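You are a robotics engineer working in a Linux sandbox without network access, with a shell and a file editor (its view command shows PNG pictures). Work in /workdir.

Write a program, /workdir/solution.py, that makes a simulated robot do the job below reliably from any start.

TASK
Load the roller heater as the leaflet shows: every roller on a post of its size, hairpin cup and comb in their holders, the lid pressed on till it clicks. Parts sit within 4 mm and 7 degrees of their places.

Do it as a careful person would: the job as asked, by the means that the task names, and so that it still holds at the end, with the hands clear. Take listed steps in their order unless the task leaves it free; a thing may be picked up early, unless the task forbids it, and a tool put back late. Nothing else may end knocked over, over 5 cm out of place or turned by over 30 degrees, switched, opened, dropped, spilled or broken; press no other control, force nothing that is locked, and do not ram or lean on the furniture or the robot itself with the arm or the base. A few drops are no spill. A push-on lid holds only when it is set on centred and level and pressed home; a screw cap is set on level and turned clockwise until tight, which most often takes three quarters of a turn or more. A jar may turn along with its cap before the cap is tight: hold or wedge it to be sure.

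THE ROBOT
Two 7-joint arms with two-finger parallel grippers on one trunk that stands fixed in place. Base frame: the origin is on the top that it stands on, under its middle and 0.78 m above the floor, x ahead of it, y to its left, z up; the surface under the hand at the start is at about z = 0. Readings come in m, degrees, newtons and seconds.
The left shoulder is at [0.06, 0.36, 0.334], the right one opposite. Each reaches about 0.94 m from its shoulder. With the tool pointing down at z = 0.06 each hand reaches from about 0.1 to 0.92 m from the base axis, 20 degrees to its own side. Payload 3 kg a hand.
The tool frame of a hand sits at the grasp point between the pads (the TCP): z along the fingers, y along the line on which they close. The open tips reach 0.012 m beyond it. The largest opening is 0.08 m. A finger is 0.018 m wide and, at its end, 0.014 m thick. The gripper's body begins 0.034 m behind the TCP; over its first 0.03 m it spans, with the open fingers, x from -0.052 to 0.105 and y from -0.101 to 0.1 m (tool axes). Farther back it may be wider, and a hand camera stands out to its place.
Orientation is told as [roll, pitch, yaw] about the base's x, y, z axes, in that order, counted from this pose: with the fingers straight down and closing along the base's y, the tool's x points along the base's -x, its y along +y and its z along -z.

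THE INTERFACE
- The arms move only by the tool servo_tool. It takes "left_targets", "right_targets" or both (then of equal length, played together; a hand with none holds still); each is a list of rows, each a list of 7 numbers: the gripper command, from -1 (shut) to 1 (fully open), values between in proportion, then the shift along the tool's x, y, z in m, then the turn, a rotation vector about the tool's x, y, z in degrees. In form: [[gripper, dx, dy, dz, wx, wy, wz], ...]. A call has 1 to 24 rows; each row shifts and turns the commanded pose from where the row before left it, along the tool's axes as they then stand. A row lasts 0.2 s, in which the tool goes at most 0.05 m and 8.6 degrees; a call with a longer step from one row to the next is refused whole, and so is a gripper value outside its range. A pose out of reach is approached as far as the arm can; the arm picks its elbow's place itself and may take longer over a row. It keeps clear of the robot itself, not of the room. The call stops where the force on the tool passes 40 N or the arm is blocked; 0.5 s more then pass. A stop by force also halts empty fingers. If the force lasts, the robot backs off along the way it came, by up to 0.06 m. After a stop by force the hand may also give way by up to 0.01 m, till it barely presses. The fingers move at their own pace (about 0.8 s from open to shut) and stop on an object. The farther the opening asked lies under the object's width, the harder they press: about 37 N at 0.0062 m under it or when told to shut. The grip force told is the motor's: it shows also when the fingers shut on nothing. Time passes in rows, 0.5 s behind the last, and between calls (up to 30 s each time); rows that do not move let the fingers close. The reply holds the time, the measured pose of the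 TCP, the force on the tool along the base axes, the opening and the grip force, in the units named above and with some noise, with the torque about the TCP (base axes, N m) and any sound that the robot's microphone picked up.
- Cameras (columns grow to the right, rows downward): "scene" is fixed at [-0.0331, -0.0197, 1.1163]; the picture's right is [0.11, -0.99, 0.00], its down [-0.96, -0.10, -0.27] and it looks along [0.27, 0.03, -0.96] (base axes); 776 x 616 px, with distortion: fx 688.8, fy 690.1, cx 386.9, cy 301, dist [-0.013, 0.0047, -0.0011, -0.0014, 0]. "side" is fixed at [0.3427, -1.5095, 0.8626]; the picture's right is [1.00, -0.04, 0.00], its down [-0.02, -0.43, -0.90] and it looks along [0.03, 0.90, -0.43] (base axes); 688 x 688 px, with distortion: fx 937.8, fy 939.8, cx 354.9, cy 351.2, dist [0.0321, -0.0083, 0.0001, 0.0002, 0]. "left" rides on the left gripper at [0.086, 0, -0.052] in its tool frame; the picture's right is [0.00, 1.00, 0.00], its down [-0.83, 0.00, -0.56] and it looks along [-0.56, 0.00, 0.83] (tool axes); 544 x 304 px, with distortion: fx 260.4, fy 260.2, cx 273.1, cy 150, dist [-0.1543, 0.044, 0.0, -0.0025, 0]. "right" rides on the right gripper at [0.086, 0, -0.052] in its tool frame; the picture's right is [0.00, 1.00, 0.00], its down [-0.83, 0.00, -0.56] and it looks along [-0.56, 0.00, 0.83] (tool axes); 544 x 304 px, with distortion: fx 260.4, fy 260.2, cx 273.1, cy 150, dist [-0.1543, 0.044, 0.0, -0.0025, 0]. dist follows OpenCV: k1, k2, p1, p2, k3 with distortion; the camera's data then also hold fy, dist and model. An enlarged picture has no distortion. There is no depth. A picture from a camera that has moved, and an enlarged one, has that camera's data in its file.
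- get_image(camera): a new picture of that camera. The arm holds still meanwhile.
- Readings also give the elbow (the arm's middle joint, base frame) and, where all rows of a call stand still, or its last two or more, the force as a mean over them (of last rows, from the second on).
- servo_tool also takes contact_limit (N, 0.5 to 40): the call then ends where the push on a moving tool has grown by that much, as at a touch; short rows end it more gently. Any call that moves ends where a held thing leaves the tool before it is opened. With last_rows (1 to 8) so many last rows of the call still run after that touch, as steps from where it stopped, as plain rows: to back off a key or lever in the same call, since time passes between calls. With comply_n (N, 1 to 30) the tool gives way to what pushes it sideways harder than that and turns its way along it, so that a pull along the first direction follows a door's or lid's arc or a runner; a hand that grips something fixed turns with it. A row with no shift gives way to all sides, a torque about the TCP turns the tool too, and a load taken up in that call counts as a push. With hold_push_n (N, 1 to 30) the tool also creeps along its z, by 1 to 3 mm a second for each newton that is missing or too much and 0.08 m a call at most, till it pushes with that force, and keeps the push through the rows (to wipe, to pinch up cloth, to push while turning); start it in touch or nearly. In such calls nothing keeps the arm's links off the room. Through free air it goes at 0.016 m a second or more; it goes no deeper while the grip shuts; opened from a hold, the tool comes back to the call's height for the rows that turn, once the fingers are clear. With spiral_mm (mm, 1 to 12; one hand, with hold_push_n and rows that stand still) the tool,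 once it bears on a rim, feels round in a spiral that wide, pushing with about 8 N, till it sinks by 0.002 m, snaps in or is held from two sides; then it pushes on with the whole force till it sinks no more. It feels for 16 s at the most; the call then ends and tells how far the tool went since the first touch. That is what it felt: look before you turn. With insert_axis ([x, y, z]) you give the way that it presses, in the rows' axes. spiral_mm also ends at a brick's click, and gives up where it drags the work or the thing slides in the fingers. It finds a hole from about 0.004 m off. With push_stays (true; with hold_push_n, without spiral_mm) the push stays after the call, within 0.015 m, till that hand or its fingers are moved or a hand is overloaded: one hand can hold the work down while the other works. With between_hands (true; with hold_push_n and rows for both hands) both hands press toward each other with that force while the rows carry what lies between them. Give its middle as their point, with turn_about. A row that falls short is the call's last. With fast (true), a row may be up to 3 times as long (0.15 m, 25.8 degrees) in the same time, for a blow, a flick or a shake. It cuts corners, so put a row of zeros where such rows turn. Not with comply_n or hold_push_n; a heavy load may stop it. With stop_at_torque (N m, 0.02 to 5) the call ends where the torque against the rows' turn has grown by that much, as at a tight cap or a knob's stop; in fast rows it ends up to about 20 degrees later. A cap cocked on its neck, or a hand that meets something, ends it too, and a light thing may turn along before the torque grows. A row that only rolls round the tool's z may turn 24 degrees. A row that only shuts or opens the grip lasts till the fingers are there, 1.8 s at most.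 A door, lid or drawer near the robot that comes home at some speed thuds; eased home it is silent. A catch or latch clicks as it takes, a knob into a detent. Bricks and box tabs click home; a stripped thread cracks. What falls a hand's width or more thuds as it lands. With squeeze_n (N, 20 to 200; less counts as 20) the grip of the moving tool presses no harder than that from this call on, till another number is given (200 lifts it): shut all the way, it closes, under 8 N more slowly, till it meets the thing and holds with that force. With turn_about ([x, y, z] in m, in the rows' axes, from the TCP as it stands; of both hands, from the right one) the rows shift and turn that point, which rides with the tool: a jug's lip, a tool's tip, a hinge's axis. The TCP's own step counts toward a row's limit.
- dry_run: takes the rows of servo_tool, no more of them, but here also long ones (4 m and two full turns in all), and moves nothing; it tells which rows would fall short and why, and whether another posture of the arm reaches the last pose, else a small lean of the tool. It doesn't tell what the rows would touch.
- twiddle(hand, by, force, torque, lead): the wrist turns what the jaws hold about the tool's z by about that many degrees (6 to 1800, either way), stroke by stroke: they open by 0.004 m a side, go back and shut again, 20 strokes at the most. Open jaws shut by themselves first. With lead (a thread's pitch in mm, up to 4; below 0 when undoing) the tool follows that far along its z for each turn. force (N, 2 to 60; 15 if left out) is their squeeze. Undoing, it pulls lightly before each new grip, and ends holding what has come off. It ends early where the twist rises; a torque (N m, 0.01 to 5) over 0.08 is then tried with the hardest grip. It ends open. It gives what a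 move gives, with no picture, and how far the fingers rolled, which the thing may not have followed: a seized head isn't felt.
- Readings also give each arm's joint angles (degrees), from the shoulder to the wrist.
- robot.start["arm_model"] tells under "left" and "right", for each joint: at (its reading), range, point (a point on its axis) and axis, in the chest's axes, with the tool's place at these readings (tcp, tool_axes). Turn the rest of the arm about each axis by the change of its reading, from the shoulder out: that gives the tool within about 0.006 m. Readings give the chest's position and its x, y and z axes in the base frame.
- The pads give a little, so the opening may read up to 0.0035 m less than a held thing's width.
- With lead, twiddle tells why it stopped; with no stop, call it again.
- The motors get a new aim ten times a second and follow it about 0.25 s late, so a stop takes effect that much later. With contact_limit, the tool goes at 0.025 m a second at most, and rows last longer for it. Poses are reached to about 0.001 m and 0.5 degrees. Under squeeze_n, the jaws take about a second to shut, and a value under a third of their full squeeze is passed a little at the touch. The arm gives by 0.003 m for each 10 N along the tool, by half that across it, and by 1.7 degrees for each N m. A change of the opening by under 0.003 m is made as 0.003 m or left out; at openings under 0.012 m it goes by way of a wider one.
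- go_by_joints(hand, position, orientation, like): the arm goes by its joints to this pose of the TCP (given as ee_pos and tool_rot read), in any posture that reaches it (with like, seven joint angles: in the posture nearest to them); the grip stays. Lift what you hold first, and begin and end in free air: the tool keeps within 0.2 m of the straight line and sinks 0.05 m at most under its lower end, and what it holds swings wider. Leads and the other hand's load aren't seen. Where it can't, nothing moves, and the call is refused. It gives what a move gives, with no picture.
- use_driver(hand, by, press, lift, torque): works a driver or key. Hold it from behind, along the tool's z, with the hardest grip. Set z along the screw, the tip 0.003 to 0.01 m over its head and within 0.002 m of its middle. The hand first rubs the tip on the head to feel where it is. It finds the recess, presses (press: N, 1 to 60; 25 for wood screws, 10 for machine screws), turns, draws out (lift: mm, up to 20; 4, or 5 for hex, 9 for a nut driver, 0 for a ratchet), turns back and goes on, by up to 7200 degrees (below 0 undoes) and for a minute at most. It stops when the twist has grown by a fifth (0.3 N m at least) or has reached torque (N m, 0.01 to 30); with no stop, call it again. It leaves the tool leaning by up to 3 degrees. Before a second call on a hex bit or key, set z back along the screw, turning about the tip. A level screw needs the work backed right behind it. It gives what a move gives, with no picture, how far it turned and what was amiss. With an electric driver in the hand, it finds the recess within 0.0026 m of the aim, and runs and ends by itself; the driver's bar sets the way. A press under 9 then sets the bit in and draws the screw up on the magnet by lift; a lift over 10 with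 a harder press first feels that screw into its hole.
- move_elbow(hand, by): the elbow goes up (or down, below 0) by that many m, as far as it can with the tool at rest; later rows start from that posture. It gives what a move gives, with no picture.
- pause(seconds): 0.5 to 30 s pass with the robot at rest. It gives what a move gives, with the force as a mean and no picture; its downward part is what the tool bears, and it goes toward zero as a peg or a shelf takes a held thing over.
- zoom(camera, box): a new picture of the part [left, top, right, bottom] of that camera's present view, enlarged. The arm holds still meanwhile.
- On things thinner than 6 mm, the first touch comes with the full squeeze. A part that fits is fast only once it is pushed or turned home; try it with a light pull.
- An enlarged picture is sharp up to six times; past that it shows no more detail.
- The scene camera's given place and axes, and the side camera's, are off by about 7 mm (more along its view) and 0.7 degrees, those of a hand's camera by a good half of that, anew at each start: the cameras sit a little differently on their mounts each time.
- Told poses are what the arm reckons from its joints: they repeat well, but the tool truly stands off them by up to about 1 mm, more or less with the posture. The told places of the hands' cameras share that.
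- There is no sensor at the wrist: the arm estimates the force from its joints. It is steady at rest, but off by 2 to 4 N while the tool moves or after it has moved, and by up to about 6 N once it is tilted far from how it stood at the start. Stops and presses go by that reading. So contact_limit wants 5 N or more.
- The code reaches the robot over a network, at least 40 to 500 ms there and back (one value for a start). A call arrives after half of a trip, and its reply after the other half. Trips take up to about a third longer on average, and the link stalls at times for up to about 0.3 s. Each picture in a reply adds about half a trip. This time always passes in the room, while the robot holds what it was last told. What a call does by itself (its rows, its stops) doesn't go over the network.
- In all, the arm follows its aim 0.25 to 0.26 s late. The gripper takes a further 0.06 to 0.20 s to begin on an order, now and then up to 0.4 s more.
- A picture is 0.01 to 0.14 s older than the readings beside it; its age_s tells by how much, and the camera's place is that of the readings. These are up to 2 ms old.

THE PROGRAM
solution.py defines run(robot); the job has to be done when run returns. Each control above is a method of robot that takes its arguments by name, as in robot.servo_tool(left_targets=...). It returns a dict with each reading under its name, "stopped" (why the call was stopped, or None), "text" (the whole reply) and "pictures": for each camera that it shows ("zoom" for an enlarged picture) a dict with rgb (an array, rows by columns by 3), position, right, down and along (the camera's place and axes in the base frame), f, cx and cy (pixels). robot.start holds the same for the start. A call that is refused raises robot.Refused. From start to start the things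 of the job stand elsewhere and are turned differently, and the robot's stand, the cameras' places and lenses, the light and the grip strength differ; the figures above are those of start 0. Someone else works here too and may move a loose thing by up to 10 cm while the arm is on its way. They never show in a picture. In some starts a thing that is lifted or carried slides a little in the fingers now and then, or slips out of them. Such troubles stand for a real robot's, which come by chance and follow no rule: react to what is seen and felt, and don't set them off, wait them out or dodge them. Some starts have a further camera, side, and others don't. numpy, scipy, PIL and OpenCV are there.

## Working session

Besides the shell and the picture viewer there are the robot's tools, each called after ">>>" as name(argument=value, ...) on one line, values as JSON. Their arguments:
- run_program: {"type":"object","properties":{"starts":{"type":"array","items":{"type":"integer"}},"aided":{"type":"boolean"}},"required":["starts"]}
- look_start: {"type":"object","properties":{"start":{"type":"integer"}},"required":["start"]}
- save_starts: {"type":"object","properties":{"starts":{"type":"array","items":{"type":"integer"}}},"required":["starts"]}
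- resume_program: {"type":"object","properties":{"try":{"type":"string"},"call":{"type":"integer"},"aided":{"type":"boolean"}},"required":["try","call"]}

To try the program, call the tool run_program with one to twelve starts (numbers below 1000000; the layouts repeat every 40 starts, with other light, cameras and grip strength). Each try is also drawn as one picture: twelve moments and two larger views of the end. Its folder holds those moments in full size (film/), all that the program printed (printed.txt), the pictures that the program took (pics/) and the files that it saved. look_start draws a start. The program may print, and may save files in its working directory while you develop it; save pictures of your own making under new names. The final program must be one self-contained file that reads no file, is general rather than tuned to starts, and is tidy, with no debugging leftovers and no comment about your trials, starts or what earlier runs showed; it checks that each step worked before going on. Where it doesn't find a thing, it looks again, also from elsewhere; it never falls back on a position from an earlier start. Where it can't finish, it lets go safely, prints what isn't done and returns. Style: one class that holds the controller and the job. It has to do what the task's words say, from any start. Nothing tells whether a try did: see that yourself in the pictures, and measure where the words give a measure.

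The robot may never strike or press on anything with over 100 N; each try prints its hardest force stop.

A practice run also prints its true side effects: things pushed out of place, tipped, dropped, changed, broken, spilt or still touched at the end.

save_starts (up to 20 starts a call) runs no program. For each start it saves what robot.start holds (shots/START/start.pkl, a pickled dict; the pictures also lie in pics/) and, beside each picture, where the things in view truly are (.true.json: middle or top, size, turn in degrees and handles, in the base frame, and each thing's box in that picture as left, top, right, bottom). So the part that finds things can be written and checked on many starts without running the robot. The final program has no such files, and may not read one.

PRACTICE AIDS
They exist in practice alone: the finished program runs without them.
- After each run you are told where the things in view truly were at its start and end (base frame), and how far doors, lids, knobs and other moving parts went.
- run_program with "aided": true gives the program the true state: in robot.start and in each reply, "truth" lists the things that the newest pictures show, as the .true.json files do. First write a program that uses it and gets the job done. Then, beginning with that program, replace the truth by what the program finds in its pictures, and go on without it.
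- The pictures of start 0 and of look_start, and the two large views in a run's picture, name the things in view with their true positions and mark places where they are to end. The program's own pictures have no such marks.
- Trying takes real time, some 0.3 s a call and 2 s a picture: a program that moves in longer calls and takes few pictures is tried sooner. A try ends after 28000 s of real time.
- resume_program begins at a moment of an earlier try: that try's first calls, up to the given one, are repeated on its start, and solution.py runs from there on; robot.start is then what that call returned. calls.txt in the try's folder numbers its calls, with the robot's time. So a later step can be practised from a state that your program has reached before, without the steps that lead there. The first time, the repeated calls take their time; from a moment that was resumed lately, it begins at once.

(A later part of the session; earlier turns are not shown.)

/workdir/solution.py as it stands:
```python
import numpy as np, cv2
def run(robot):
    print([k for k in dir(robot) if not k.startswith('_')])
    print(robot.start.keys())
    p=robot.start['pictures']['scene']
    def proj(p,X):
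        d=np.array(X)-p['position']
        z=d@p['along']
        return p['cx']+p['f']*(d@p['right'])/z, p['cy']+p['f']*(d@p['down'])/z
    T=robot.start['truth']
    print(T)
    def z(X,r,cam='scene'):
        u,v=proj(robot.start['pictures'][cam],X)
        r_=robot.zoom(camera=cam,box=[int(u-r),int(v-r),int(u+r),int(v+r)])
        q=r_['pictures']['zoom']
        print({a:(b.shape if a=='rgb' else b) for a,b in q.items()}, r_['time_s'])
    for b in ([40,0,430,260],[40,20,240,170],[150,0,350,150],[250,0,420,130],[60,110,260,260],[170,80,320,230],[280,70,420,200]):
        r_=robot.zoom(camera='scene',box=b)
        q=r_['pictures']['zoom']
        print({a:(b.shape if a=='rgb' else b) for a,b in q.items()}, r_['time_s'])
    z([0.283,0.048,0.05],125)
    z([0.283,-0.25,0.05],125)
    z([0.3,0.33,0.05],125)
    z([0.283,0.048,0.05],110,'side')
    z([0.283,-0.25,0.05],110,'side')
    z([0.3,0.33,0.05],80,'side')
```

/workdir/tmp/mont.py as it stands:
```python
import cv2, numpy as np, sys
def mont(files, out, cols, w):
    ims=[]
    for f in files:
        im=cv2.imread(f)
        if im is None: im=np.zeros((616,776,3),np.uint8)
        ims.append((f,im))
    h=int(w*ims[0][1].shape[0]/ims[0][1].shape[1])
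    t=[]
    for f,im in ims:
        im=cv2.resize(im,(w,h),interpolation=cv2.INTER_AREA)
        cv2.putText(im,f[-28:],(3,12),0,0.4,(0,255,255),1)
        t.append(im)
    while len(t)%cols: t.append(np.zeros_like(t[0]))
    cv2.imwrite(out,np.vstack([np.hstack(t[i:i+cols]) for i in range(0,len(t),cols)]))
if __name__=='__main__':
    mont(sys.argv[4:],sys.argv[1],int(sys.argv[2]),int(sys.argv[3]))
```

>>> run_program(starts=[4], aided=true)

```text
start 4: the program crashed; ended at 0 s after 1 calls; force stops 0; side effects: none; picture: runs/003_start4/film.png
truly, at the start (base frame, m): roller heater middle [0.283, 0.048, 0.052], turned -90.0 degrees; large hair roller middle [0.199, -0.291, 0.04], turned -90.0 degrees; large hair roller middle [0.27, -0.147, 0.04], turned -90.0 degrees; large hair roller middle [0.342, -0.219, 0.04], turned -90.0 degrees; large hair roller middle [0.414, -0.147, 0.04], turned -90.0 degrees; medium hair roller middle [0.198, -0.147, 0.04], turned -90.0 degrees; medium hair roller middle [0.312, -0.381, 0.04], turned -98.0 degrees; medium hair roller middle [0.414, -0.219, 0.04], turned -90.0 degrees; small hair roller middle [0.198, -0.219, 0.04], turned -90.0 degrees; small hair roller middle [0.27, -0.219, 0.04], turned -90.0 degrees; small hair roller middle [0.252, -0.381, 0.04], turned -47.0 degrees; hairpin cup middle [0.343, -0.291, 0.032], turned -90.0 degrees; setting comb middle [0.198, 0.328, 0.029], turned -90.0 degrees; clear heater lid middle [0.343, 0.35, 0.062], turned -90.0 degrees; iron heat dial middle [0.445, -0.485, 0.085], turned to 0.0 degrees (shut 0.0, open 270.0); iron middle [0.43, -0.485, 0.082], turned 0.0 degrees
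truly, at the end (base frame, m): roller heater middle [0.283, 0.048, 0.052], turned -90.0 degrees; large hair roller middle [0.199, -0.291, 0.04], turned -90.0 degrees; large hair roller middle [0.27, -0.147, 0.04], turned -90.0 degrees; large hair roller middle [0.342, -0.219, 0.04], turned -90.0 degrees; large hair roller middle [0.414, -0.147, 0.04], turned -90.0 degrees; medium hair roller middle [0.198, -0.147, 0.04], turned -90.0 degrees; medium hair roller middle [0.312, -0.381, 0.04], turned -98.0 degrees; medium hair roller middle [0.414, -0.219, 0.04], turned -90.0 degrees; small hair roller middle [0.198, -0.219, 0.04], turned -90.0 degrees; small hair roller middle [0.27, -0.219, 0.04], turned -90.0 degrees; small hair roller middle [0.252, -0.381, 0.04], turned -47.0 degrees; hairpin cup middle [0.343, -0.291, 0.032], turned -90.0 degrees; setting comb middle [0.198, 0.328, 0.029], turned -90.0 degrees; clear heater lid middle [0.343, 0.35, 0.062], turned -90.0 degrees; iron heat dial middle [0.445, -0.485, 0.085], turned to 0.0 degrees (shut 0.0, open 270.0); iron middle [0.43, -0.485, 0.082], turned 0.0 degrees
truly, parts that move: iron heat dial turns from 0 (shut) to 270 (open) degrees: 0 at the start, 0 to 0 on the way, 0 at the end
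0.009, 0.071]}, {'name': 'large hair roller', 'centre': [0.342, -0.219, 0.04], 'size': [0.04, 0.04, 0.062], 'yaw': -90.0, 'tilt': 0, 'foot_top_z': [0.009, 0.071]}, {'name': 'large hair roller', 'centre': [0.414, -0.147, 0.04], 'size': [0.04, 0.04, 0.062], 'yaw': -90.0, 'tilt': 0, 'foot_top_z': [0.009, 0.071]}, {'name': 'medium hair roller', 'centre': [0.198, -0.147, 0.04], 'size': [0.032, 0.032, 0.062], 'yaw': -90.0, 'tilt': 0, 'foot_top_z': [0.009, 0.071]}, {'name': 'medium hair roller', 'centre': [0.312, -0.381, 0.04], 'size': [0.032, 0.032, 0.062], 'yaw': -98.0, 'tilt': 0, 'foot_top_z': [0.009, 0.071]}, {'name': 'medium hair roller', 'centre': [0.414, -0.219, 0.04], 'size': [0.032, 0.032, 0.062], 'yaw': -90.0, 'tilt': 0, 'foot_top_z': [0.009, 0.071]}, {'name': 'small hair roller', 'centre': [0.198, -0.219, 0.04], 'size': [0.025, 0.025, 0.062], 'yaw': -90.0, 'tilt': 0, 'foot_top_z': [0.009, 0.071]}, {'name': 'small hair roller', 'centre': [0.27, -0.219, 0.04], 'size': [0.025, 0.025, 0.062], 'yaw': -90.0, 'tilt': 0, 'foot_top_z': [0.009, 0.071]}, {'name': 'small hair roller', 'centre': [0.252, -0.381, 0.04], 'size': [0.025, 0.025, 0.062], 'yaw': -47.0, 'tilt': 0, 'foot_top_z': [0.009, 0.071]}, {'name': 'hairpin cup', 'centre': [0.343, -0.291, 0.032], 'size': [0.045, 0.045, 0.046], 'yaw': -90.0, 'tilt': 0, 'foot_top_z': [0.009, 0.055]}, {'name': 'setting comb', 'centre': [0.198, 0.328, 0.029], 'size': [0.12, 0.005, 0.04], 'yaw': -90.0, 'tilt': 0, 'foot_top_z': [0.009, 0.049]}, {'name': 'clear heater lid', 'centre': [0.343, 0.35, 0.062], 'size': [0.262, 0.166, 0.105], 'yaw': -90.0, 'tilt': 0, 'foot_top_z': [0.009, 0.114]}, {'name': 'iron heat dial', 'centre': [0.445, -0.485, 0.085], 'handles': [[0.445, -0.485, 0.086]], 'moves': 'turns', 'axis': [0.0, 0.0, -1.0], 'pivot':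 [0.445, -0.485, 0.08], 'now': 0.0, 'shut_open': [0.0, 270.0]}, {'name': 'iron', 'centre': [0.43, -0.485, 0.082], 'size': [0.28, 0.115, 0.151], 'yaw': 0.0, 'tilt': 0, 'foot_top_z': [0.006, 0.157], 'handles': [[0.44, -0.485, 0.135]]}]
Traceback (most recent call last):
  File "solution.py", line 20, in run
    print({a:(b.shape if a=='rgb' else b) for a,b in q.items()}, r_['time_s'])
                                                                 ~~^^^^^^^^^^
KeyError: 'time_s'
```

```bash
cd /workdir; sed -i "s/, r_\['time_s'\])/, list(r_), r_['text'])/; s/    print(T)//" solution.py; ls runs/003_start4 runs/003_start4/*; cat runs/003_start4/calls.txt
```

```text
runs/003_start4/calls.txt
runs/003_start4/film.png
runs/003_start4/printed.txt
runs/003_start4/solution.py

runs/003_start4:
calls.txt
film
film.png
pics
printed.txt
solution.py

runs/003_start4/film:
00_0s.png
01_0s.png
02_0s.png
03_0s.png
04_0s.png
05_0s.png
06_0s.png
07_0s.png
08_0s.png
09_0s.png
10_0s.png
11_0s.png

runs/003_start4/pics:
000_left.json
000_left.png
000_right.json
000_right.png
000_scene.json
000_scene.png
000_side.json
000_side.png
001_zoom.json
001_zoom.png
1 0.1 s zoom
```

>>> run_program(starts=[4], aided=true)

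```text
start 4: the program crashed; ended at 2 s after 10 calls; force stops 0; side effects: none; picture: runs/004_start4/film.png
truly, at the start (base frame, m): roller heater middle [0.283, 0.048, 0.052], turned -90.0 degrees; large hair roller middle [0.199, -0.291, 0.04], turned -90.0 degrees; large hair roller middle [0.27, -0.147, 0.04], turned -90.0 degrees; large hair roller middle [0.342, -0.219, 0.04], turned -90.0 degrees; large hair roller middle [0.414, -0.147, 0.04], turned -90.0 degrees; medium hair roller middle [0.198, -0.147, 0.04], turned -90.0 degrees; medium hair roller middle [0.312, -0.381, 0.04], turned -98.0 degrees; medium hair roller middle [0.414, -0.219, 0.04], turned -90.0 degrees; small hair roller middle [0.198, -0.219, 0.04], turned -90.0 degrees; small hair roller middle [0.27, -0.219, 0.04], turned -90.0 degrees; small hair roller middle [0.252, -0.381, 0.04], turned -47.0 degrees; hairpin cup middle [0.343, -0.291, 0.032], turned -90.0 degrees; setting comb middle [0.198, 0.328, 0.029], turned -90.0 degrees; clear heater lid middle [0.343, 0.35, 0.062], turned -90.0 degrees; iron heat dial middle [0.445, -0.485, 0.085], turned to 0.0 degrees (shut 0.0, open 270.0); iron middle [0.43, -0.485, 0.082], turned 0.0 degrees
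truly, at the end (base frame, m): roller heater middle [0.283, 0.048, 0.052], turned -90.0 degrees; large hair roller middle [0.199, -0.291, 0.04], turned -90.0 degrees; large hair roller middle [0.27, -0.147, 0.04], turned -90.0 degrees; large hair roller middle [0.342, -0.219, 0.04], turned -90.0 degrees; large hair roller middle [0.414, -0.147, 0.04], turned -90.0 degrees; medium hair roller middle [0.198, -0.147, 0.04], turned -90.0 degrees; medium hair roller middle [0.312, -0.381, 0.04], turned -98.0 degrees; medium hair roller middle [0.414, -0.219, 0.04], turned -90.0 degrees; small hair roller middle [0.198, -0.219, 0.04], turned -90.0 degrees; small hair roller middle [0.27, -0.219, 0.04], turned -90.0 degrees; small hair roller middle [0.252, -0.381, 0.04], turned -47.0 degrees; hairpin cup middle [0.343, -0.291, 0.032], turned -90.0 degrees; setting comb middle [0.198, 0.328, 0.029], turned -90.0 degrees; clear heater lid middle [0.343, 0.35, 0.062], turned -90.0 degrees; iron heat dial middle [0.445, -0.485, 0.085], turned to 0.0 degrees (shut 0.0, open 270.0); iron middle [0.43, -0.485, 0.082], turned 0.0 degrees
truly, parts that move: iron heat dial turns from 0 (shut) to 270 (open) degrees: 0 at the start, 0 to 0 on the way, 0 at the end
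44, -0.9408]), 'f': 3191.6, 'cx': 1267.5, 'cy': 756.2, 'age_s': 0.063, 'rgb': (616, 776, 3)} ['stopped', 'text', '3.88 times; it has an f, cx and cy of its own', 'truth', 'pictures'] 3.88 times; it has an f, cx and cy of its own
{'position': array([-0.0264,  0.1072,  1.0836]), 'right': array([-0.426 , -0.9047,  0.    ]), 'down': array([-0.8511,  0.4008, -0.339 ]), 'along': array([ 0.3067, -0.1444, -0.9408]), 'f': 3385.5, 'cx': 971.1, 'cy': 906.7, 'age_s': 0.086, 'rgb': (616, 776, 3)} ['stopped', 'text', '4.11 times; it has an f, cx and cy of its own', 'truth', 'pictures'] 4.11 times; it has an f, cx and cy of its own
{'position': array([-0.0264,  0.1072,  1.0836]), 'right': array([-0.426 , -0.9047,  0.    ]), 'down': array([-0.8511,  0.4008, -0.339 ]), 'along': array([ 0.3067, -0.1444, -0.9408]), 'f': 3903.1, 'cx': 562.6, 'cy': 1093.2, 'age_s': 0.092, 'rgb': (616, 776, 3)} ['stopped', 'text', '4.74 times; it has an f, cx and cy of its own', 'truth', 'pictures'] 4.74 times; it has an f, cx and cy of its own
{'position': array([-0.0264,  0.1072,  1.0836]), 'right': array([-0.426 , -0.9047,  0.    ]), 'down': array([-0.8511,  0.4008, -0.339 ]), 'along': array([ 0.3067, -0.1444, -0.9408]), 'f': 2029.1, 'cx': 535.4, 'cy': 189.3, 'age_s': 0.099, 'rgb': (616, 776, 3)} ['stopped', 'text', '2.46 times; it has an f, cx and cy of its own', 'truth', 'pictures'] 2.46 times; it has an f, cx and cy of its own
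{'position': array([-0.0264,  0.1072,  1.0836]), 'right': array([-0.426 , -0.9047,  0.    ]), 'down': array([-0.8511,  0.4008, -0.339 ]), 'along': array([ 0.3067, -0.1444, -0.9408]), 'f': 2027.1, 'cx': 41.9, 'cy': 410.9, 'age_s': 0.096, 'rgb': (616, 776, 3)} ['stopped', 'text', '2.46 times; it has an f, cx and cy of its own', 'truth', 'pictures'] 2.46 times; it has an f, cx and cy of its own
Traceback (most recent call last):
  File "solution.py", line 23, in run
    z([0.3,0.33,0.05],125)
    ~^^^^^^^^^^^^^^^^^^^^^
  File "solution.py", line 14, in z
    r_=robot.zoom(camera=cam,box=[int(u-r),int(v-r),int(u+r),int(v+r)])
Refused: -7 is not a number from 0 to 776
```

```bash
cd /workdir; ls runs/004_start4/pics; python3 tmp/mont.py tmp/m0.png 2 776 runs/004_start4/pics/00{2,3,4,5}_zoom.png;  python3 tmp/mont.py tmp/m1.png 2 776 runs/004_start4/pics/00{6,7,8,9}_zoom.png
```

```text
000_left.json
000_left.png
000_right.json
000_right.png
000_scene.json
000_scene.png
000_side.json
000_side.png
001_zoom.json
001_zoom.png
002_zoom.json
002_zoom.png
003_zoom.json
003_zoom.png
004_zoom.json
004_zoom.png
005_zoom.json
005_zoom.png
006_zoom.json
006_zoom.png
007_zoom.json
007_zoom.png
008_zoom.json
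008_zoom.png
009_zoom.json
009_zoom.png
```

View /workdir/tmp/m0.png

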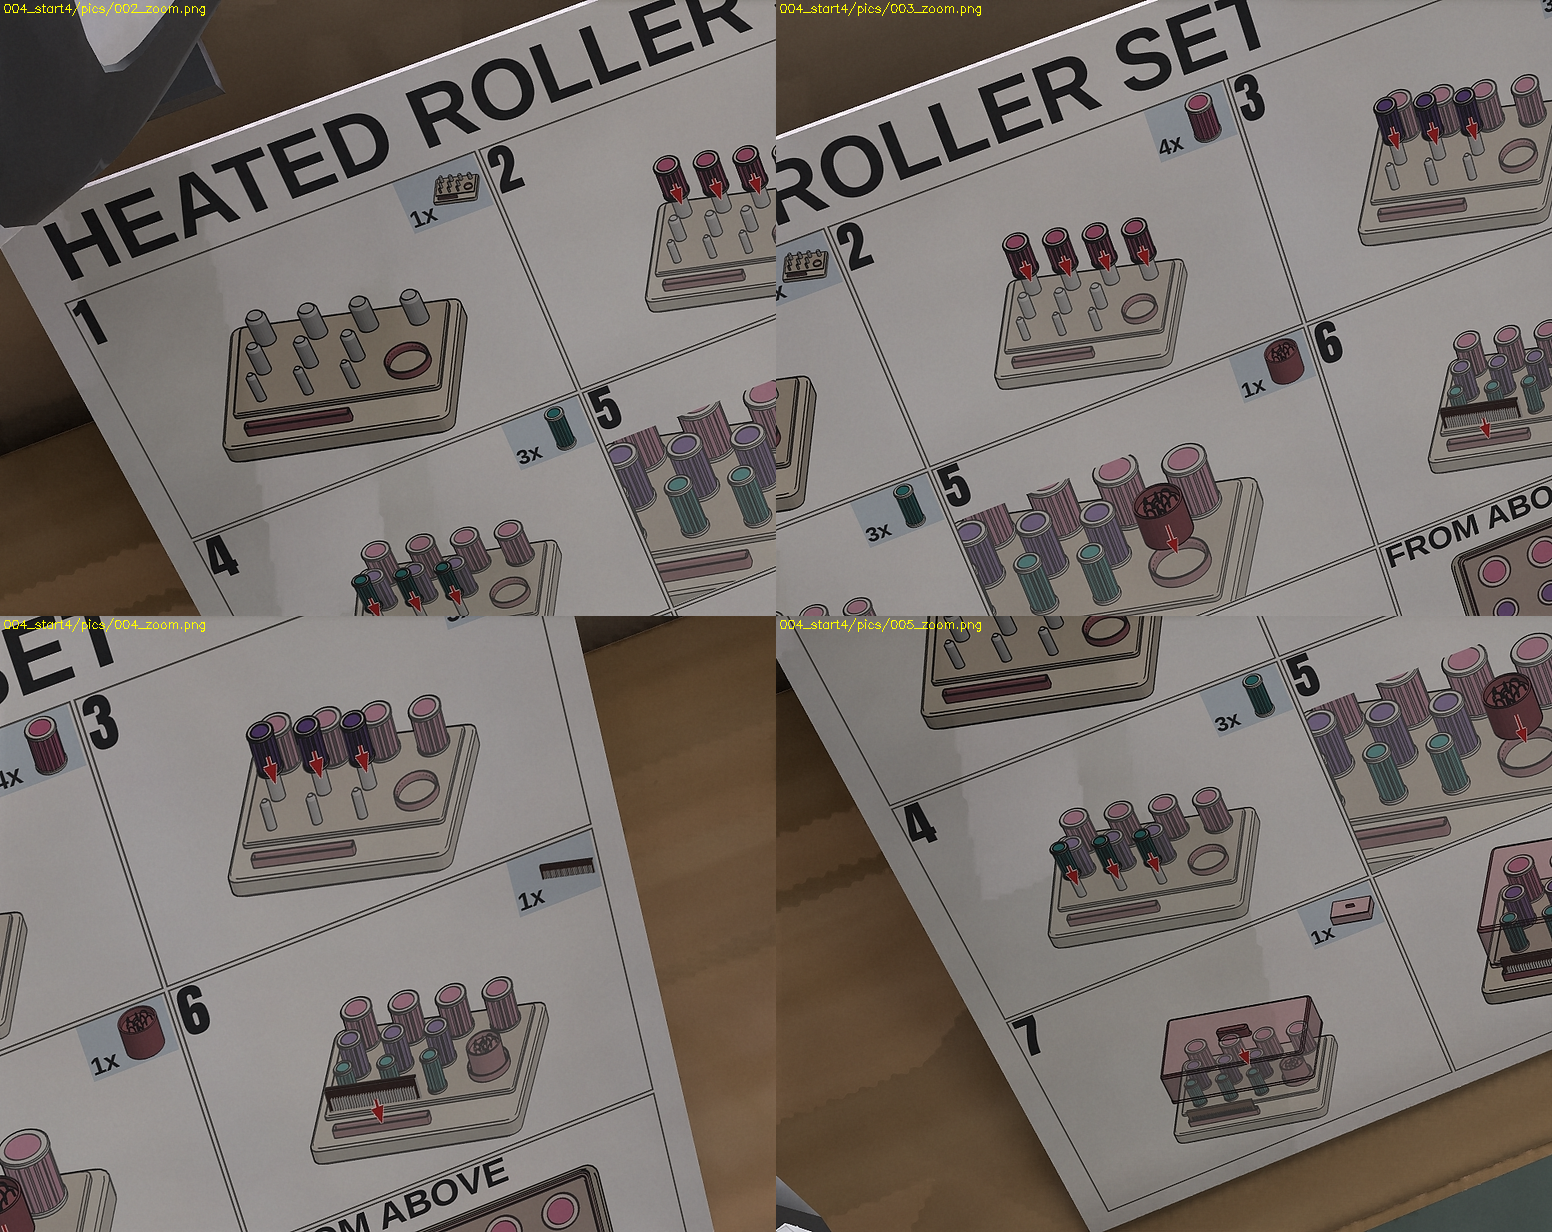

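View /workdir/tmp/m1.png

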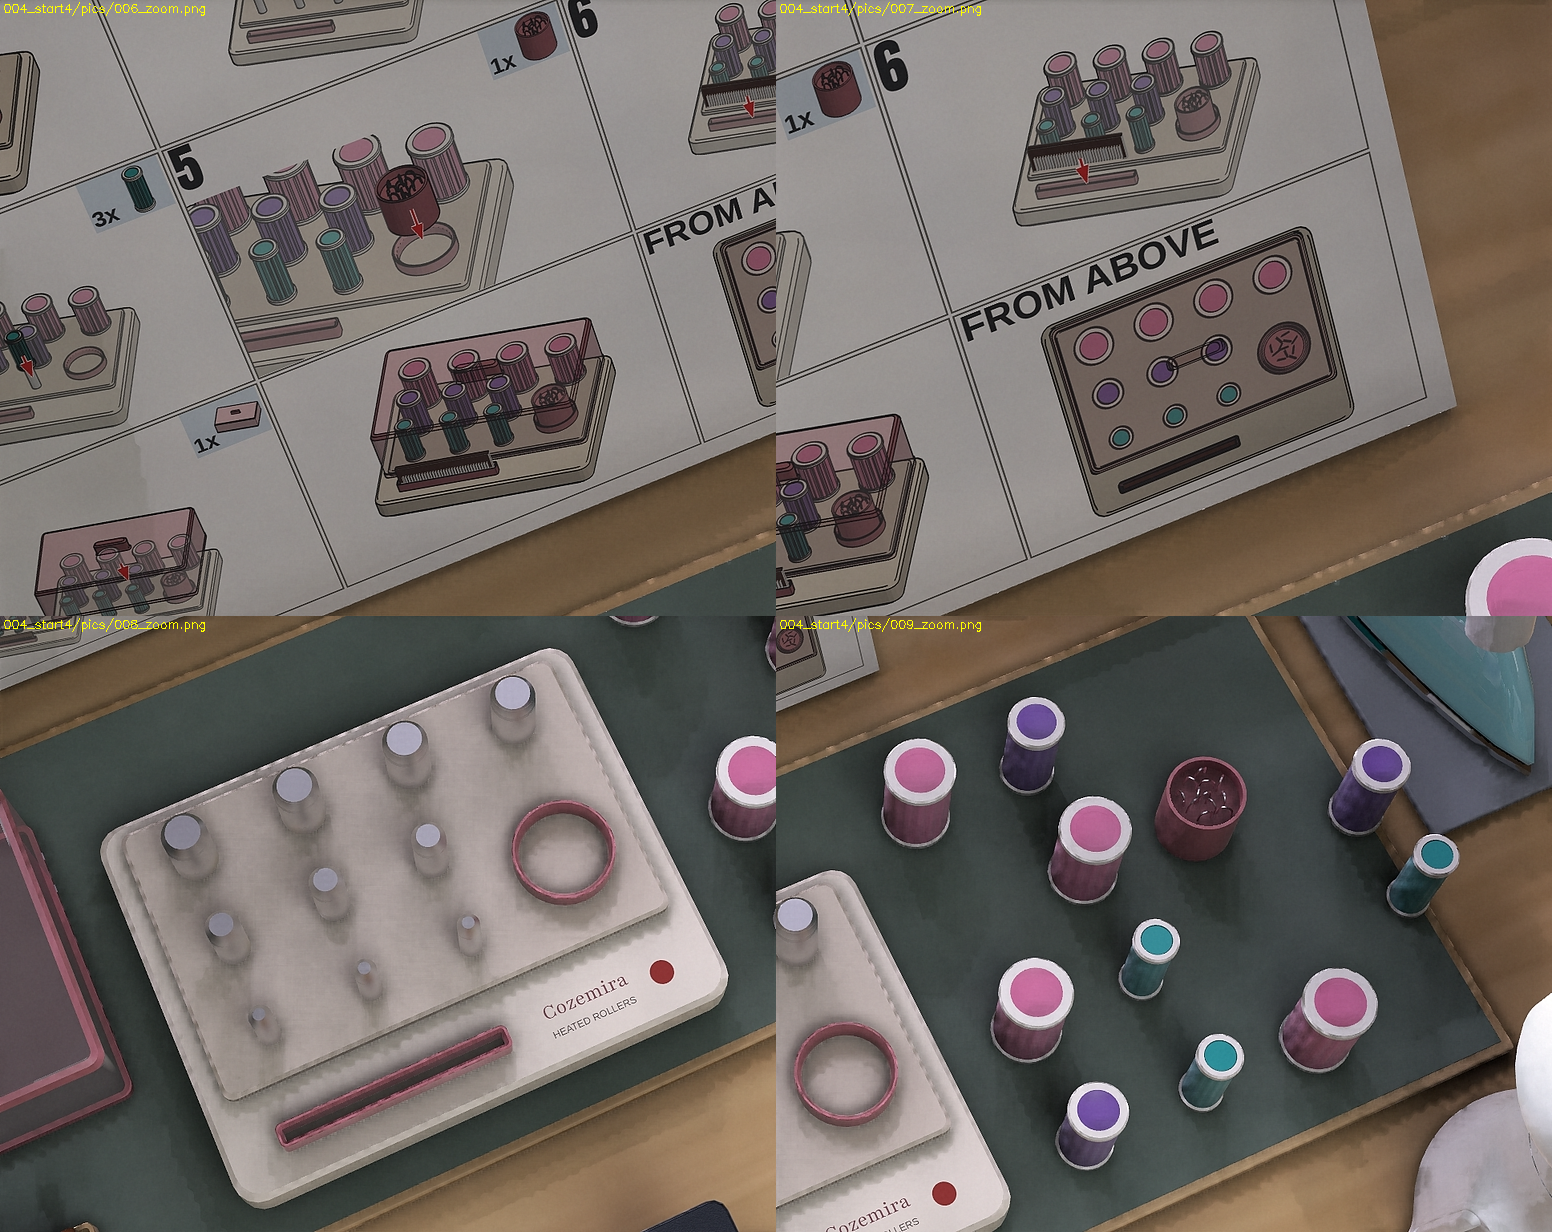

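View /workdir/runs/004_start4/film.png

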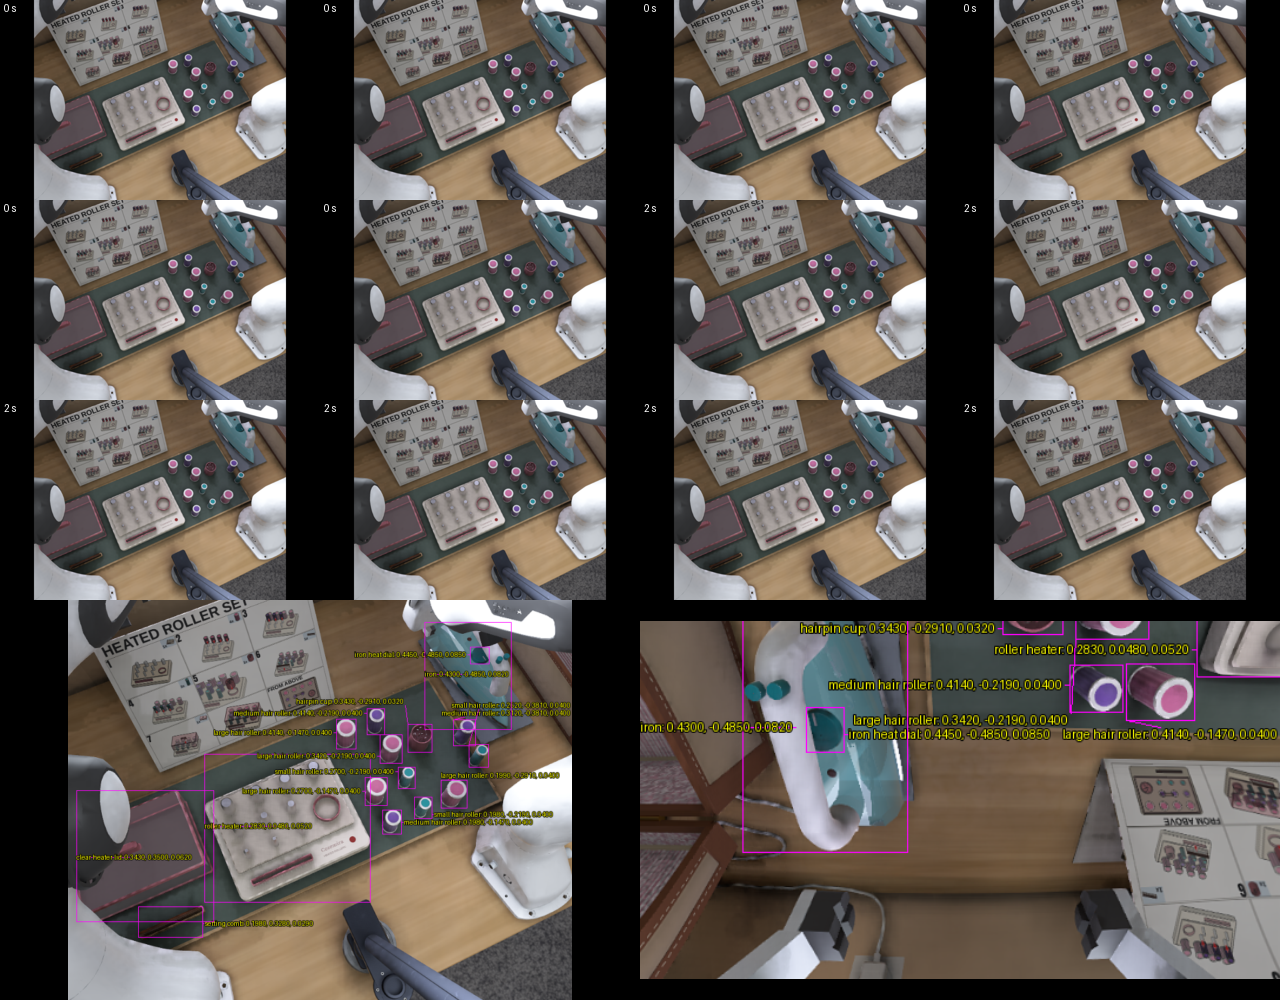

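```bash
cd /workdir; cat > tmp/base.py <<'E'
import numpy as np, cv2, time, os, pickle
from scipy.spatial.transform import Rotation as Rot
R0=np.diag([-1.,1,-1])
def ori(roll=0,pitch=0,yaw=0): return Rot.from_euler('xyz',[roll,pitch,yaw],degrees=True).as_matrix()@R0
def rpy(R): return Rot.from_matrix(R@R0).as_euler('xyz',degrees=True)
class B:
    def __init__(s,robot):
        s.r=robot; s.last=dict(robot.start); s.g={'left':1,'right':1}; s.log=[]
    def pose(s,h): return np.array(s.last[h+'_ee_pos']), ori(*s.last[h+'_tool_rot'])
    def upd(s,r):
        s.last.update(r); s.log.append({k:v for k,v in r.items()}); return r
    def rows(s,h,p,R,step=0.045,ang=8,start=None):
        p0,Rs=start or s.pose(h)
        rv=Rot.from_matrix(Rs.T@R).as_rotvec()
        n=max(1,int(np.ceil(max(np.linalg.norm(p-p0)/step,np.degrees(np.linalg.norm(rv))/ang))))
        out=[];Rc=Rs
        for i in range(n):
            out.append([s.g[h]]+list(map(float,Rc.T@(p-p0)/n))+list(map(float,np.degrees(rv/n))))
            Rc=Rc@Rot.from_rotvec(rv/n).as_matrix()
        return out
    def move(s,h,p,R=None,step=0.045,ang=8,**kw):
        p=np.array(p,float)
        if R is None: R=s.pose(h)[1]
        rows=s.rows(h,p,R,step,ang)
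        for i in range(0,len(rows),24):
            t=time.time()
            r=s.upd(s.r.servo_tool(**{h+'_targets':rows[i:i+24]},**kw))
            if r['stopped']: break
        print('mv',h,np.round(p,4),np.round(rpy(R),1),'->',r[h+'_ee_pos'],r[h+'_tool_rot'],'q',r[h+'_joint angles'],'F',r[h+'_contact_force'],'w',r[h+'_gripper_width'],r['stopped'],'t',r['time_s'],'real %.1f'%(time.time()-t),list(r.get('pictures',{})))
        return r
    def grip(s,h,w,**kw):
        s.g[h]=float(np.clip(w/0.04-1,-1,1))
        r=s.upd(s.r.servo_tool(**{h+'_targets':[[s.g[h],0,0,0,0,0,0]]},**kw))
        print('grip',h,w,r[h+'_gripper_width'],r[h+'_grasp_force'],r[h+'_contact_force'],r['time_s'])
        return r
    def pic(s,c): return s.upd(s.r.get_image(camera=c))['pictures'][c]
    def zoom(s,c,box): return s.upd(s.r.zoom(camera=c,box=[int(b) for b in box]))['pictures']['zoom']
    def zoomat(s,c,X,r):
        p=s.r.start['pictures'][c]; u,v=proj(p,X); H,W=p['rgb'].shape[:2]
        return s.zoom(c,[max(0,u-r),max(0,v-r*H/W),min(W,u+r),min(H,v+r*H/W)])
    def save(s): pickle.dump(s.log,open('log.pkl','wb'))
def proj(p,X):
    d=np.array(X)-p['position']; z=d@p['along']
    return p['cx']+p['f']*(d@p['right'])/z, p['cy']+p['f']*(d@p['down'])/z
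E
cat > tmp/e1.py <<'E'
def run(robot):
    print(os.getcwd(), os.path.exists('/workdir/tmp'))
    b=B(robot)
    r=b.move('left',[0.55,0.5,0.35]); print(r['text']); print(list(r))
    b.move('right',[0.45,-0.2,0.3])
    b.pic('right')
    b.zoomat('side',[0.45,-0.2,0.38],120)
    b.move('right',[0.45,-0.2,0.3],ori(yaw=90))
    b.zoomat('side',[0.45,-0.2,0.38],120)
    b.pic('right')
    b.move('right',[0.36,0.09,0.22],ori(yaw=90))
    b.pic('right'); b.zoom('right',[136,76,408,228])
    b.move('right',[0.36,0.09,0.16],ori(yaw=0))
    b.pic('right'); b.zoom('right',[136,76,408,228])
    b.move('right',[0.36,-0.15,0.2],ori(yaw=0))
    b.pic('right')
    p,R=b.pose('right')
    for tgt,yaw in (([0.222,-0.328,0.06],0),([0.26,-0.24,0.06],0),([0.173,-0.178,0.016],0),([0.174,-0.24,0.016],0),([0.25,0.34,0.05],90),([0.1,0,0.05],0)):
        rows=[[1]+list(map(float,R.T@(np.array(tgt)-p)))+[0,0,-yaw]]
        t=time.time(); r=robot.dry_run(right_targets=rows); print(tgt,time.time()-t,{k:v for k,v in r.items() if k!='truth'})
    b.pic('scene'); b.pic('side')
    b.save()
E
cat tmp/base.py tmp/e1.py > solution.py
```

```text
(no output)
```

>>> run_program(starts=[0])

```text
start 0: the program ran to its end; ended at 20 s after 23 calls; force stops 0; side effects: none; picture: runs/005_start0/film.png
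truly, at the start (base frame, m): roller heater middle [0.343, 0.102, 0.052], turned -89.0 degrees; large hair roller middle [0.265, -0.239, 0.04], turned -89.0 degrees; large hair roller middle [0.334, -0.093, 0.04], turned -89.0 degrees; large hair roller middle [0.407, -0.164, 0.04], turned -89.0 degrees; large hair roller middle [0.478, -0.091, 0.04], turned -89.0 degrees; medium hair roller middle [0.173, -0.178, 0.016], turned 92.0 degrees; medium hair roller middle [0.222, -0.328, 0.04], turned -114.0 degrees; medium hair roller middle [0.479, -0.162, 0.04], turned -89.0 degrees; small hair roller middle [0.174, -0.24, 0.012], turned -88.0 degrees; small hair roller middle [0.335, -0.165, 0.04], turned -89.0 degrees; small hair roller middle [0.406, -0.092, 0.04], turned -89.0 degrees; hairpin cup middle [0.409, -0.236, 0.032], turned -89.0 degrees; setting comb middle [0.252, 0.38, 0.029], turned -89.0 degrees; clear heater lid middle [0.397, 0.405, 0.062], turned -89.0 degrees; leaflet middle [0.66, 0.09, 0.133], turned -90.0 degrees; iron heat dial middle [0.495, -0.435, 0.085], turned to 0.0 degrees (shut 0.0, open 270.0)
truly, at the end (base frame, m): roller heater middle [0.343, 0.102, 0.052], turned -89.0 degrees; large hair roller middle [0.265, -0.239, 0.04], turned -89.0 degrees; large hair roller middle [0.334, -0.093, 0.04], turned -89.0 degrees; large hair roller middle [0.407, -0.164, 0.04], turned -89.0 degrees; large hair roller middle [0.478, -0.091, 0.04], turned -89.0 degrees; medium hair roller middle [0.173, -0.178, 0.016], turned 92.0 degrees; medium hair roller middle [0.222, -0.328, 0.04], turned -114.0 degrees; medium hair roller middle [0.479, -0.162, 0.04], turned -89.0 degrees; small hair roller middle [0.174, -0.24, 0.012], turned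 -88.0 degrees; small hair roller middle [0.335, -0.165, 0.04], turned -89.0 degrees; small hair roller middle [0.406, -0.092, 0.04], turned -89.0 degrees; hairpin cup middle [0.409, -0.236, 0.032], turned -89.0 degrees; setting comb middle [0.252, 0.38, 0.029], turned -89.0 degrees; clear heater lid middle [0.397, 0.405, 0.062], turned -89.0 degrees; green felt board middle [0.373, 0.102, 0.011], turned -89.0 degrees; iron heat dial middle [0.495, -0.435, 0.085], turned to 0.0 degrees (shut 0.0, open 270.0)
truly, parts that move: iron heat dial turns from 0 (shut) to 270 (open) degrees: 0 at the start, 0 to 0 on the way, 0 at the end
 is at the shoulder); short by 0.13 m and 0.0 degrees; no clear posture reaches the last pose from here; it does with the tool turned by [0.0, 30.0, 0.0] degrees about the base axes)', 'pictures': {}}
[0.26, -0.24, 0.06] 0.22441768646240234 {'stopped': None, 'text': 'right hand would fall short: row 1 (row 1: joint 4 at its end (1 is at the shoulder); short by 0.018 m and 0.0 degrees; another posture of the arm reaches the last pose)', 'right hand would fall short': 'row 1 (row 1: joint 4 at its end (1 is at the shoulder); short by 0.018 m and 0.0 degrees; another posture of the arm reaches the last pose)', 'pictures': {}}
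[0.173, -0.178, 0.016] 0.241499662399292 {'stopped': None, 'text': 'every row is in reach', 'every row is in reach': '', 'pictures': {}}
[0.174, -0.24, 0.016] 0.2296295166015625 {'stopped': None, 'text': 'right hand would fall short: row 1 (row 1: joint 4 at its end (1 is at the shoulder); short by 0.127 m and 0.0 degrees; no clear posture reaches the last pose from here; it does with the tool turned by [-11.0, 11.0, 0.0] degrees about the base axes)', 'right hand would fall short': 'row 1 (row 1: joint 4 at its end (1 is at the shoulder); short by 0.127 m and 0.0 degrees; no clear posture reaches the last pose from here; it does with the tool turned by [-11.0, 11.0, 0.0] degrees about the base axes)', 'pictures': {}}
[0.25, 0.34, 0.05] 0.32509279251098633 {'stopped': None, 'text': "right hand would fall short: row 1 (row 1: the arm would meet the robot's body; short by 0.039 m and 7.0 degrees; no clear posture reaches the last pose from here; it does with the tool turned by [0.0, 15.0, 0.0] degrees about the base axes)", 'right hand would fall short': "row 1 (row 1: the arm would meet the robot's body; short by 0.039 m and 7.0 degrees; no clear posture reaches the last pose from here; it does with the tool turned by [0.0, 15.0, 0.0] degrees about the base axes)", 'pictures': {}}
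[0.1, 0, 0.05] 0.2697784900665283 {'stopped': None, 'text': "right hand would fall short: row 1 (row 1: the arm would meet the robot's body; short by 0.028 m and 0.0 degrees; no clear posture reaches the last pose from here; it does with the tool turned by [0.0, 15.0, 0.0] degrees about the base axes)", 'right hand would fall short': "row 1 (row 1: the arm would meet the robot's body; short by 0.028 m and 0.0 degrees; no clear posture reaches the last pose from here; it does with the tool turned by [0.0, 15.0, 0.0] degrees about the base axes)", 'pictures': {}}
```

```bash
cd /workdir; cut -c1-420 runs/005_start0/printed.txt | head -60; ls runs/005_start0 runs/005_start0/pics | grep -v json | tr '\n' ' '
```

```text
/workdir/runs/005_start0 True
mv left [0.55 0.5  0.35] [0. 0. 0.] -> [0.5508, 0.499, 0.3501] [0.0, 0.0, 0.0] q [-7.1, -7.2, -8.4, 124.1, -1.2, 63.1, -14.9] F [1.2, 1.0, 0.9] w 0.08 None t 2.6 real 1.6 []
time_s: 2.6
left_ee_pos: [0.5508, 0.499, 0.3501]
left_tool_rot: [0.0, 0.0, 0.0]
left_contact_force: [1.2, 1.0, 0.9]
left_wrist_torque: [-0.08, 0.06, 0.09]
left_gripper_width: 0.08
left_grasp_force: 0.1
left_joint angles: [-7.1, -7.2, -8.4, 124.1, -1.2, 63.1, -14.9]
left_elbow: [0.099, 0.377, 0.6582]
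right_ee_pos: [0.6436, -0.2664, 0.2845]
right_tool_rot: [0.0, 0.0, 0.0]
right_contact_force: [0.3, 0.0, 0.2]
right_wrist_torque: [0.03, 0.07, -0.07]
right_gripper_width: 0.08
right_grasp_force: 0.0
right_joint angles: [6.5, 10.0, 2.7, 113.0, -0.6, 57.1, 9.5]
right_elbow: [0.195, -0.3411, 0.6311]
left joints allow a turn about the tool's z of: [190.0, -130.0]
chest position: [0.0, 0.0002, 0.3338]
chest axes: [[1.0, 0.0, 0.0], [0.0, 1.0, 0.0], [0.0, 0.0, 1.0]]
['stopped', 'text', 'time_s', 'left_ee_pos', 'left_tool_rot', 'left_contact_force', 'left_wrist_torque', 'left_gripper_width', 'left_grasp_force', 'left_joint angles', 'left_elbow', 'right_ee_pos', 'right_tool_rot', 'right_contact_force', 'right_wrist_torque', 'right_gripper_width', 'right_grasp_force', 'right_joint angles', 'right_elbow', "left joints allow a turn about the tool's z of", 'chest position', 'chest axe
mv right [ 0.45 -0.2   0.3 ] [0. 0. 0.] -> [0.4497, -0.2002, 0.2996] [0.0, -0.1, 0.0] q [13.0, -19.9, 9.1, 144.7, 3.7, 55.0, 19.4] F [-0.4, -0.4, -0.2] w 0.08 None t 4.4 real 1.1 []
mv right [ 0.45 -0.2   0.3 ] [ 0.  0. 90.] -> [0.4502, -0.1994, 0.3002] [0.0, 0.1, 90.2] q [25.6, -19.6, -3.1, 144.4, -1.3, 55.2, -66.8] F [-0.6, 0.2, 0.2] w 0.08 None t 7.9 real 2.0 []
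mv right [0.36 0.09 0.22] [ 0.  0. 90.] -> [0.3613, 0.0894, 0.2209] [0.2, -0.1, 89.7] q [39.6, 7.4, 16.7, 127.2, -2.6, 45.7, -31.8] F [-1.3, 0.6, 0.4] w 0.08 None t 11.2 real 1.9 []
mv right [0.36 0.09 0.16] [0. 0. 0.] -> [0.3601, 0.0907, 0.1597] [0.0, 0.0, 0.2] q [47.8, 13.8, 8.5, 129.0, -3.3, 37.5, 58.5] F [-0.3, 0.0, 0.9] w 0.08 None t 15.5 real 2.5 []
mv right [ 0.36 -0.15  0.2 ] [0. 0. 0.] -> [0.3581, -0.1503, 0.1994] [0.2, -0.3, -0.2] q [38.5, -19.0, -3.7, 161.3, -2.0, 37.3, 36.7] F [-0.4, 1.0, 0.6] w 0.08 None t 17.8 real 1.3 []
[0.222, -0.328, 0.06] 0.27871060371398926 {'stopped': None, 'text': 'right hand would fall short: row 1 (row 1: joint 4 at its end (1 is at the shoulder); short by 0.13 m and 0.0 degrees; no clear posture reaches the last pose from here; it does with the tool turned by [0.0, 30.0, 0.0] degrees about the base axes)', 'right hand would fall short': 'row 1 (row 1: joint 4 at its end (1 is at the shoulder); short by 0.13
[0.26, -0.24, 0.06] 0.22441768646240234 {'stopped': None, 'text': 'right hand would fall short: row 1 (row 1: joint 4 at its end (1 is at the shoulder); short by 0.018 m and 0.0 degrees; another posture of the arm reaches the last pose)', 'right hand would fall short': 'row 1 (row 1: joint 4 at its end (1 is at the shoulder); short by 0.018 m and 0.0 degrees; another posture of the arm reaches the last pose)', 'pictu
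[0.173, -0.178, 0.016] 0.241499662399292 {'stopped': None, 'text': 'every row is in reach', 'every row is in reach': '', 'pictures': {}}
[0.174, -0.24, 0.016] 0.2296295166015625 {'stopped': None, 'text': 'right hand would fall short: row 1 (row 1: joint 4 at its end (1 is at the shoulder); short by 0.127 m and 0.0 degrees; no clear posture reaches the last pose from here; it does with the tool turned by [-11.0, 11.0, 0.0] degrees about the base axes)', 'right hand would fall short': 'row 1 (row 1: joint 4 at its end (1 is at the shoulder); short by 0.
[0.25, 0.34, 0.05] 0.32509279251098633 {'stopped': None, 'text': "right hand would fall short: row 1 (row 1: the arm would meet the robot's body; short by 0.039 m and 7.0 degrees; no clear posture reaches the last pose from here; it does with the tool turned by [0.0, 15.0, 0.0] degrees about the base axes)", 'right hand would fall short': "row 1 (row 1: the arm would meet the robot's body; short by 0.039 m and 7.0 de
[0.1, 0, 0.05] 0.2697784900665283 {'stopped': None, 'text': "right hand would fall short: row 1 (row 1: the arm would meet the robot's body; short by 0.028 m and 0.0 degrees; no clear posture reaches the last pose from here; it does with the tool turned by [0.0, 15.0, 0.0] degrees about the base axes)", 'right hand would fall short': "row 1 (row 1: the arm would meet the robot's body; short by 0.028 m and 0.0 degrees
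runs/005_start0: calls.txt film film.png log.pkl pics printed.txt solution.py  runs/005_start0/pics: 000_left.png 000_right.png 000_scene.png 000_side.png 003_right.png 004_zoom.png 007_zoom.png 008_right.png 010_right.png 011_zoom.png 014_right.png 015_zoom.png 017_right.png 024_scene.png 025_side.png 
```

```bash
cd /workdir; P=runs/005_start0/pics; python3 tmp/mont.py tmp/m0.png 2 688 $P/004_zoom.png $P/007_zoom.png;  python3 tmp/mont.py tmp/m1.png 2 816 $P/{003_right,008_right,010_right,011_zoom,014_right,015_zoom,017_right}.png
```

```text
(no output)
```

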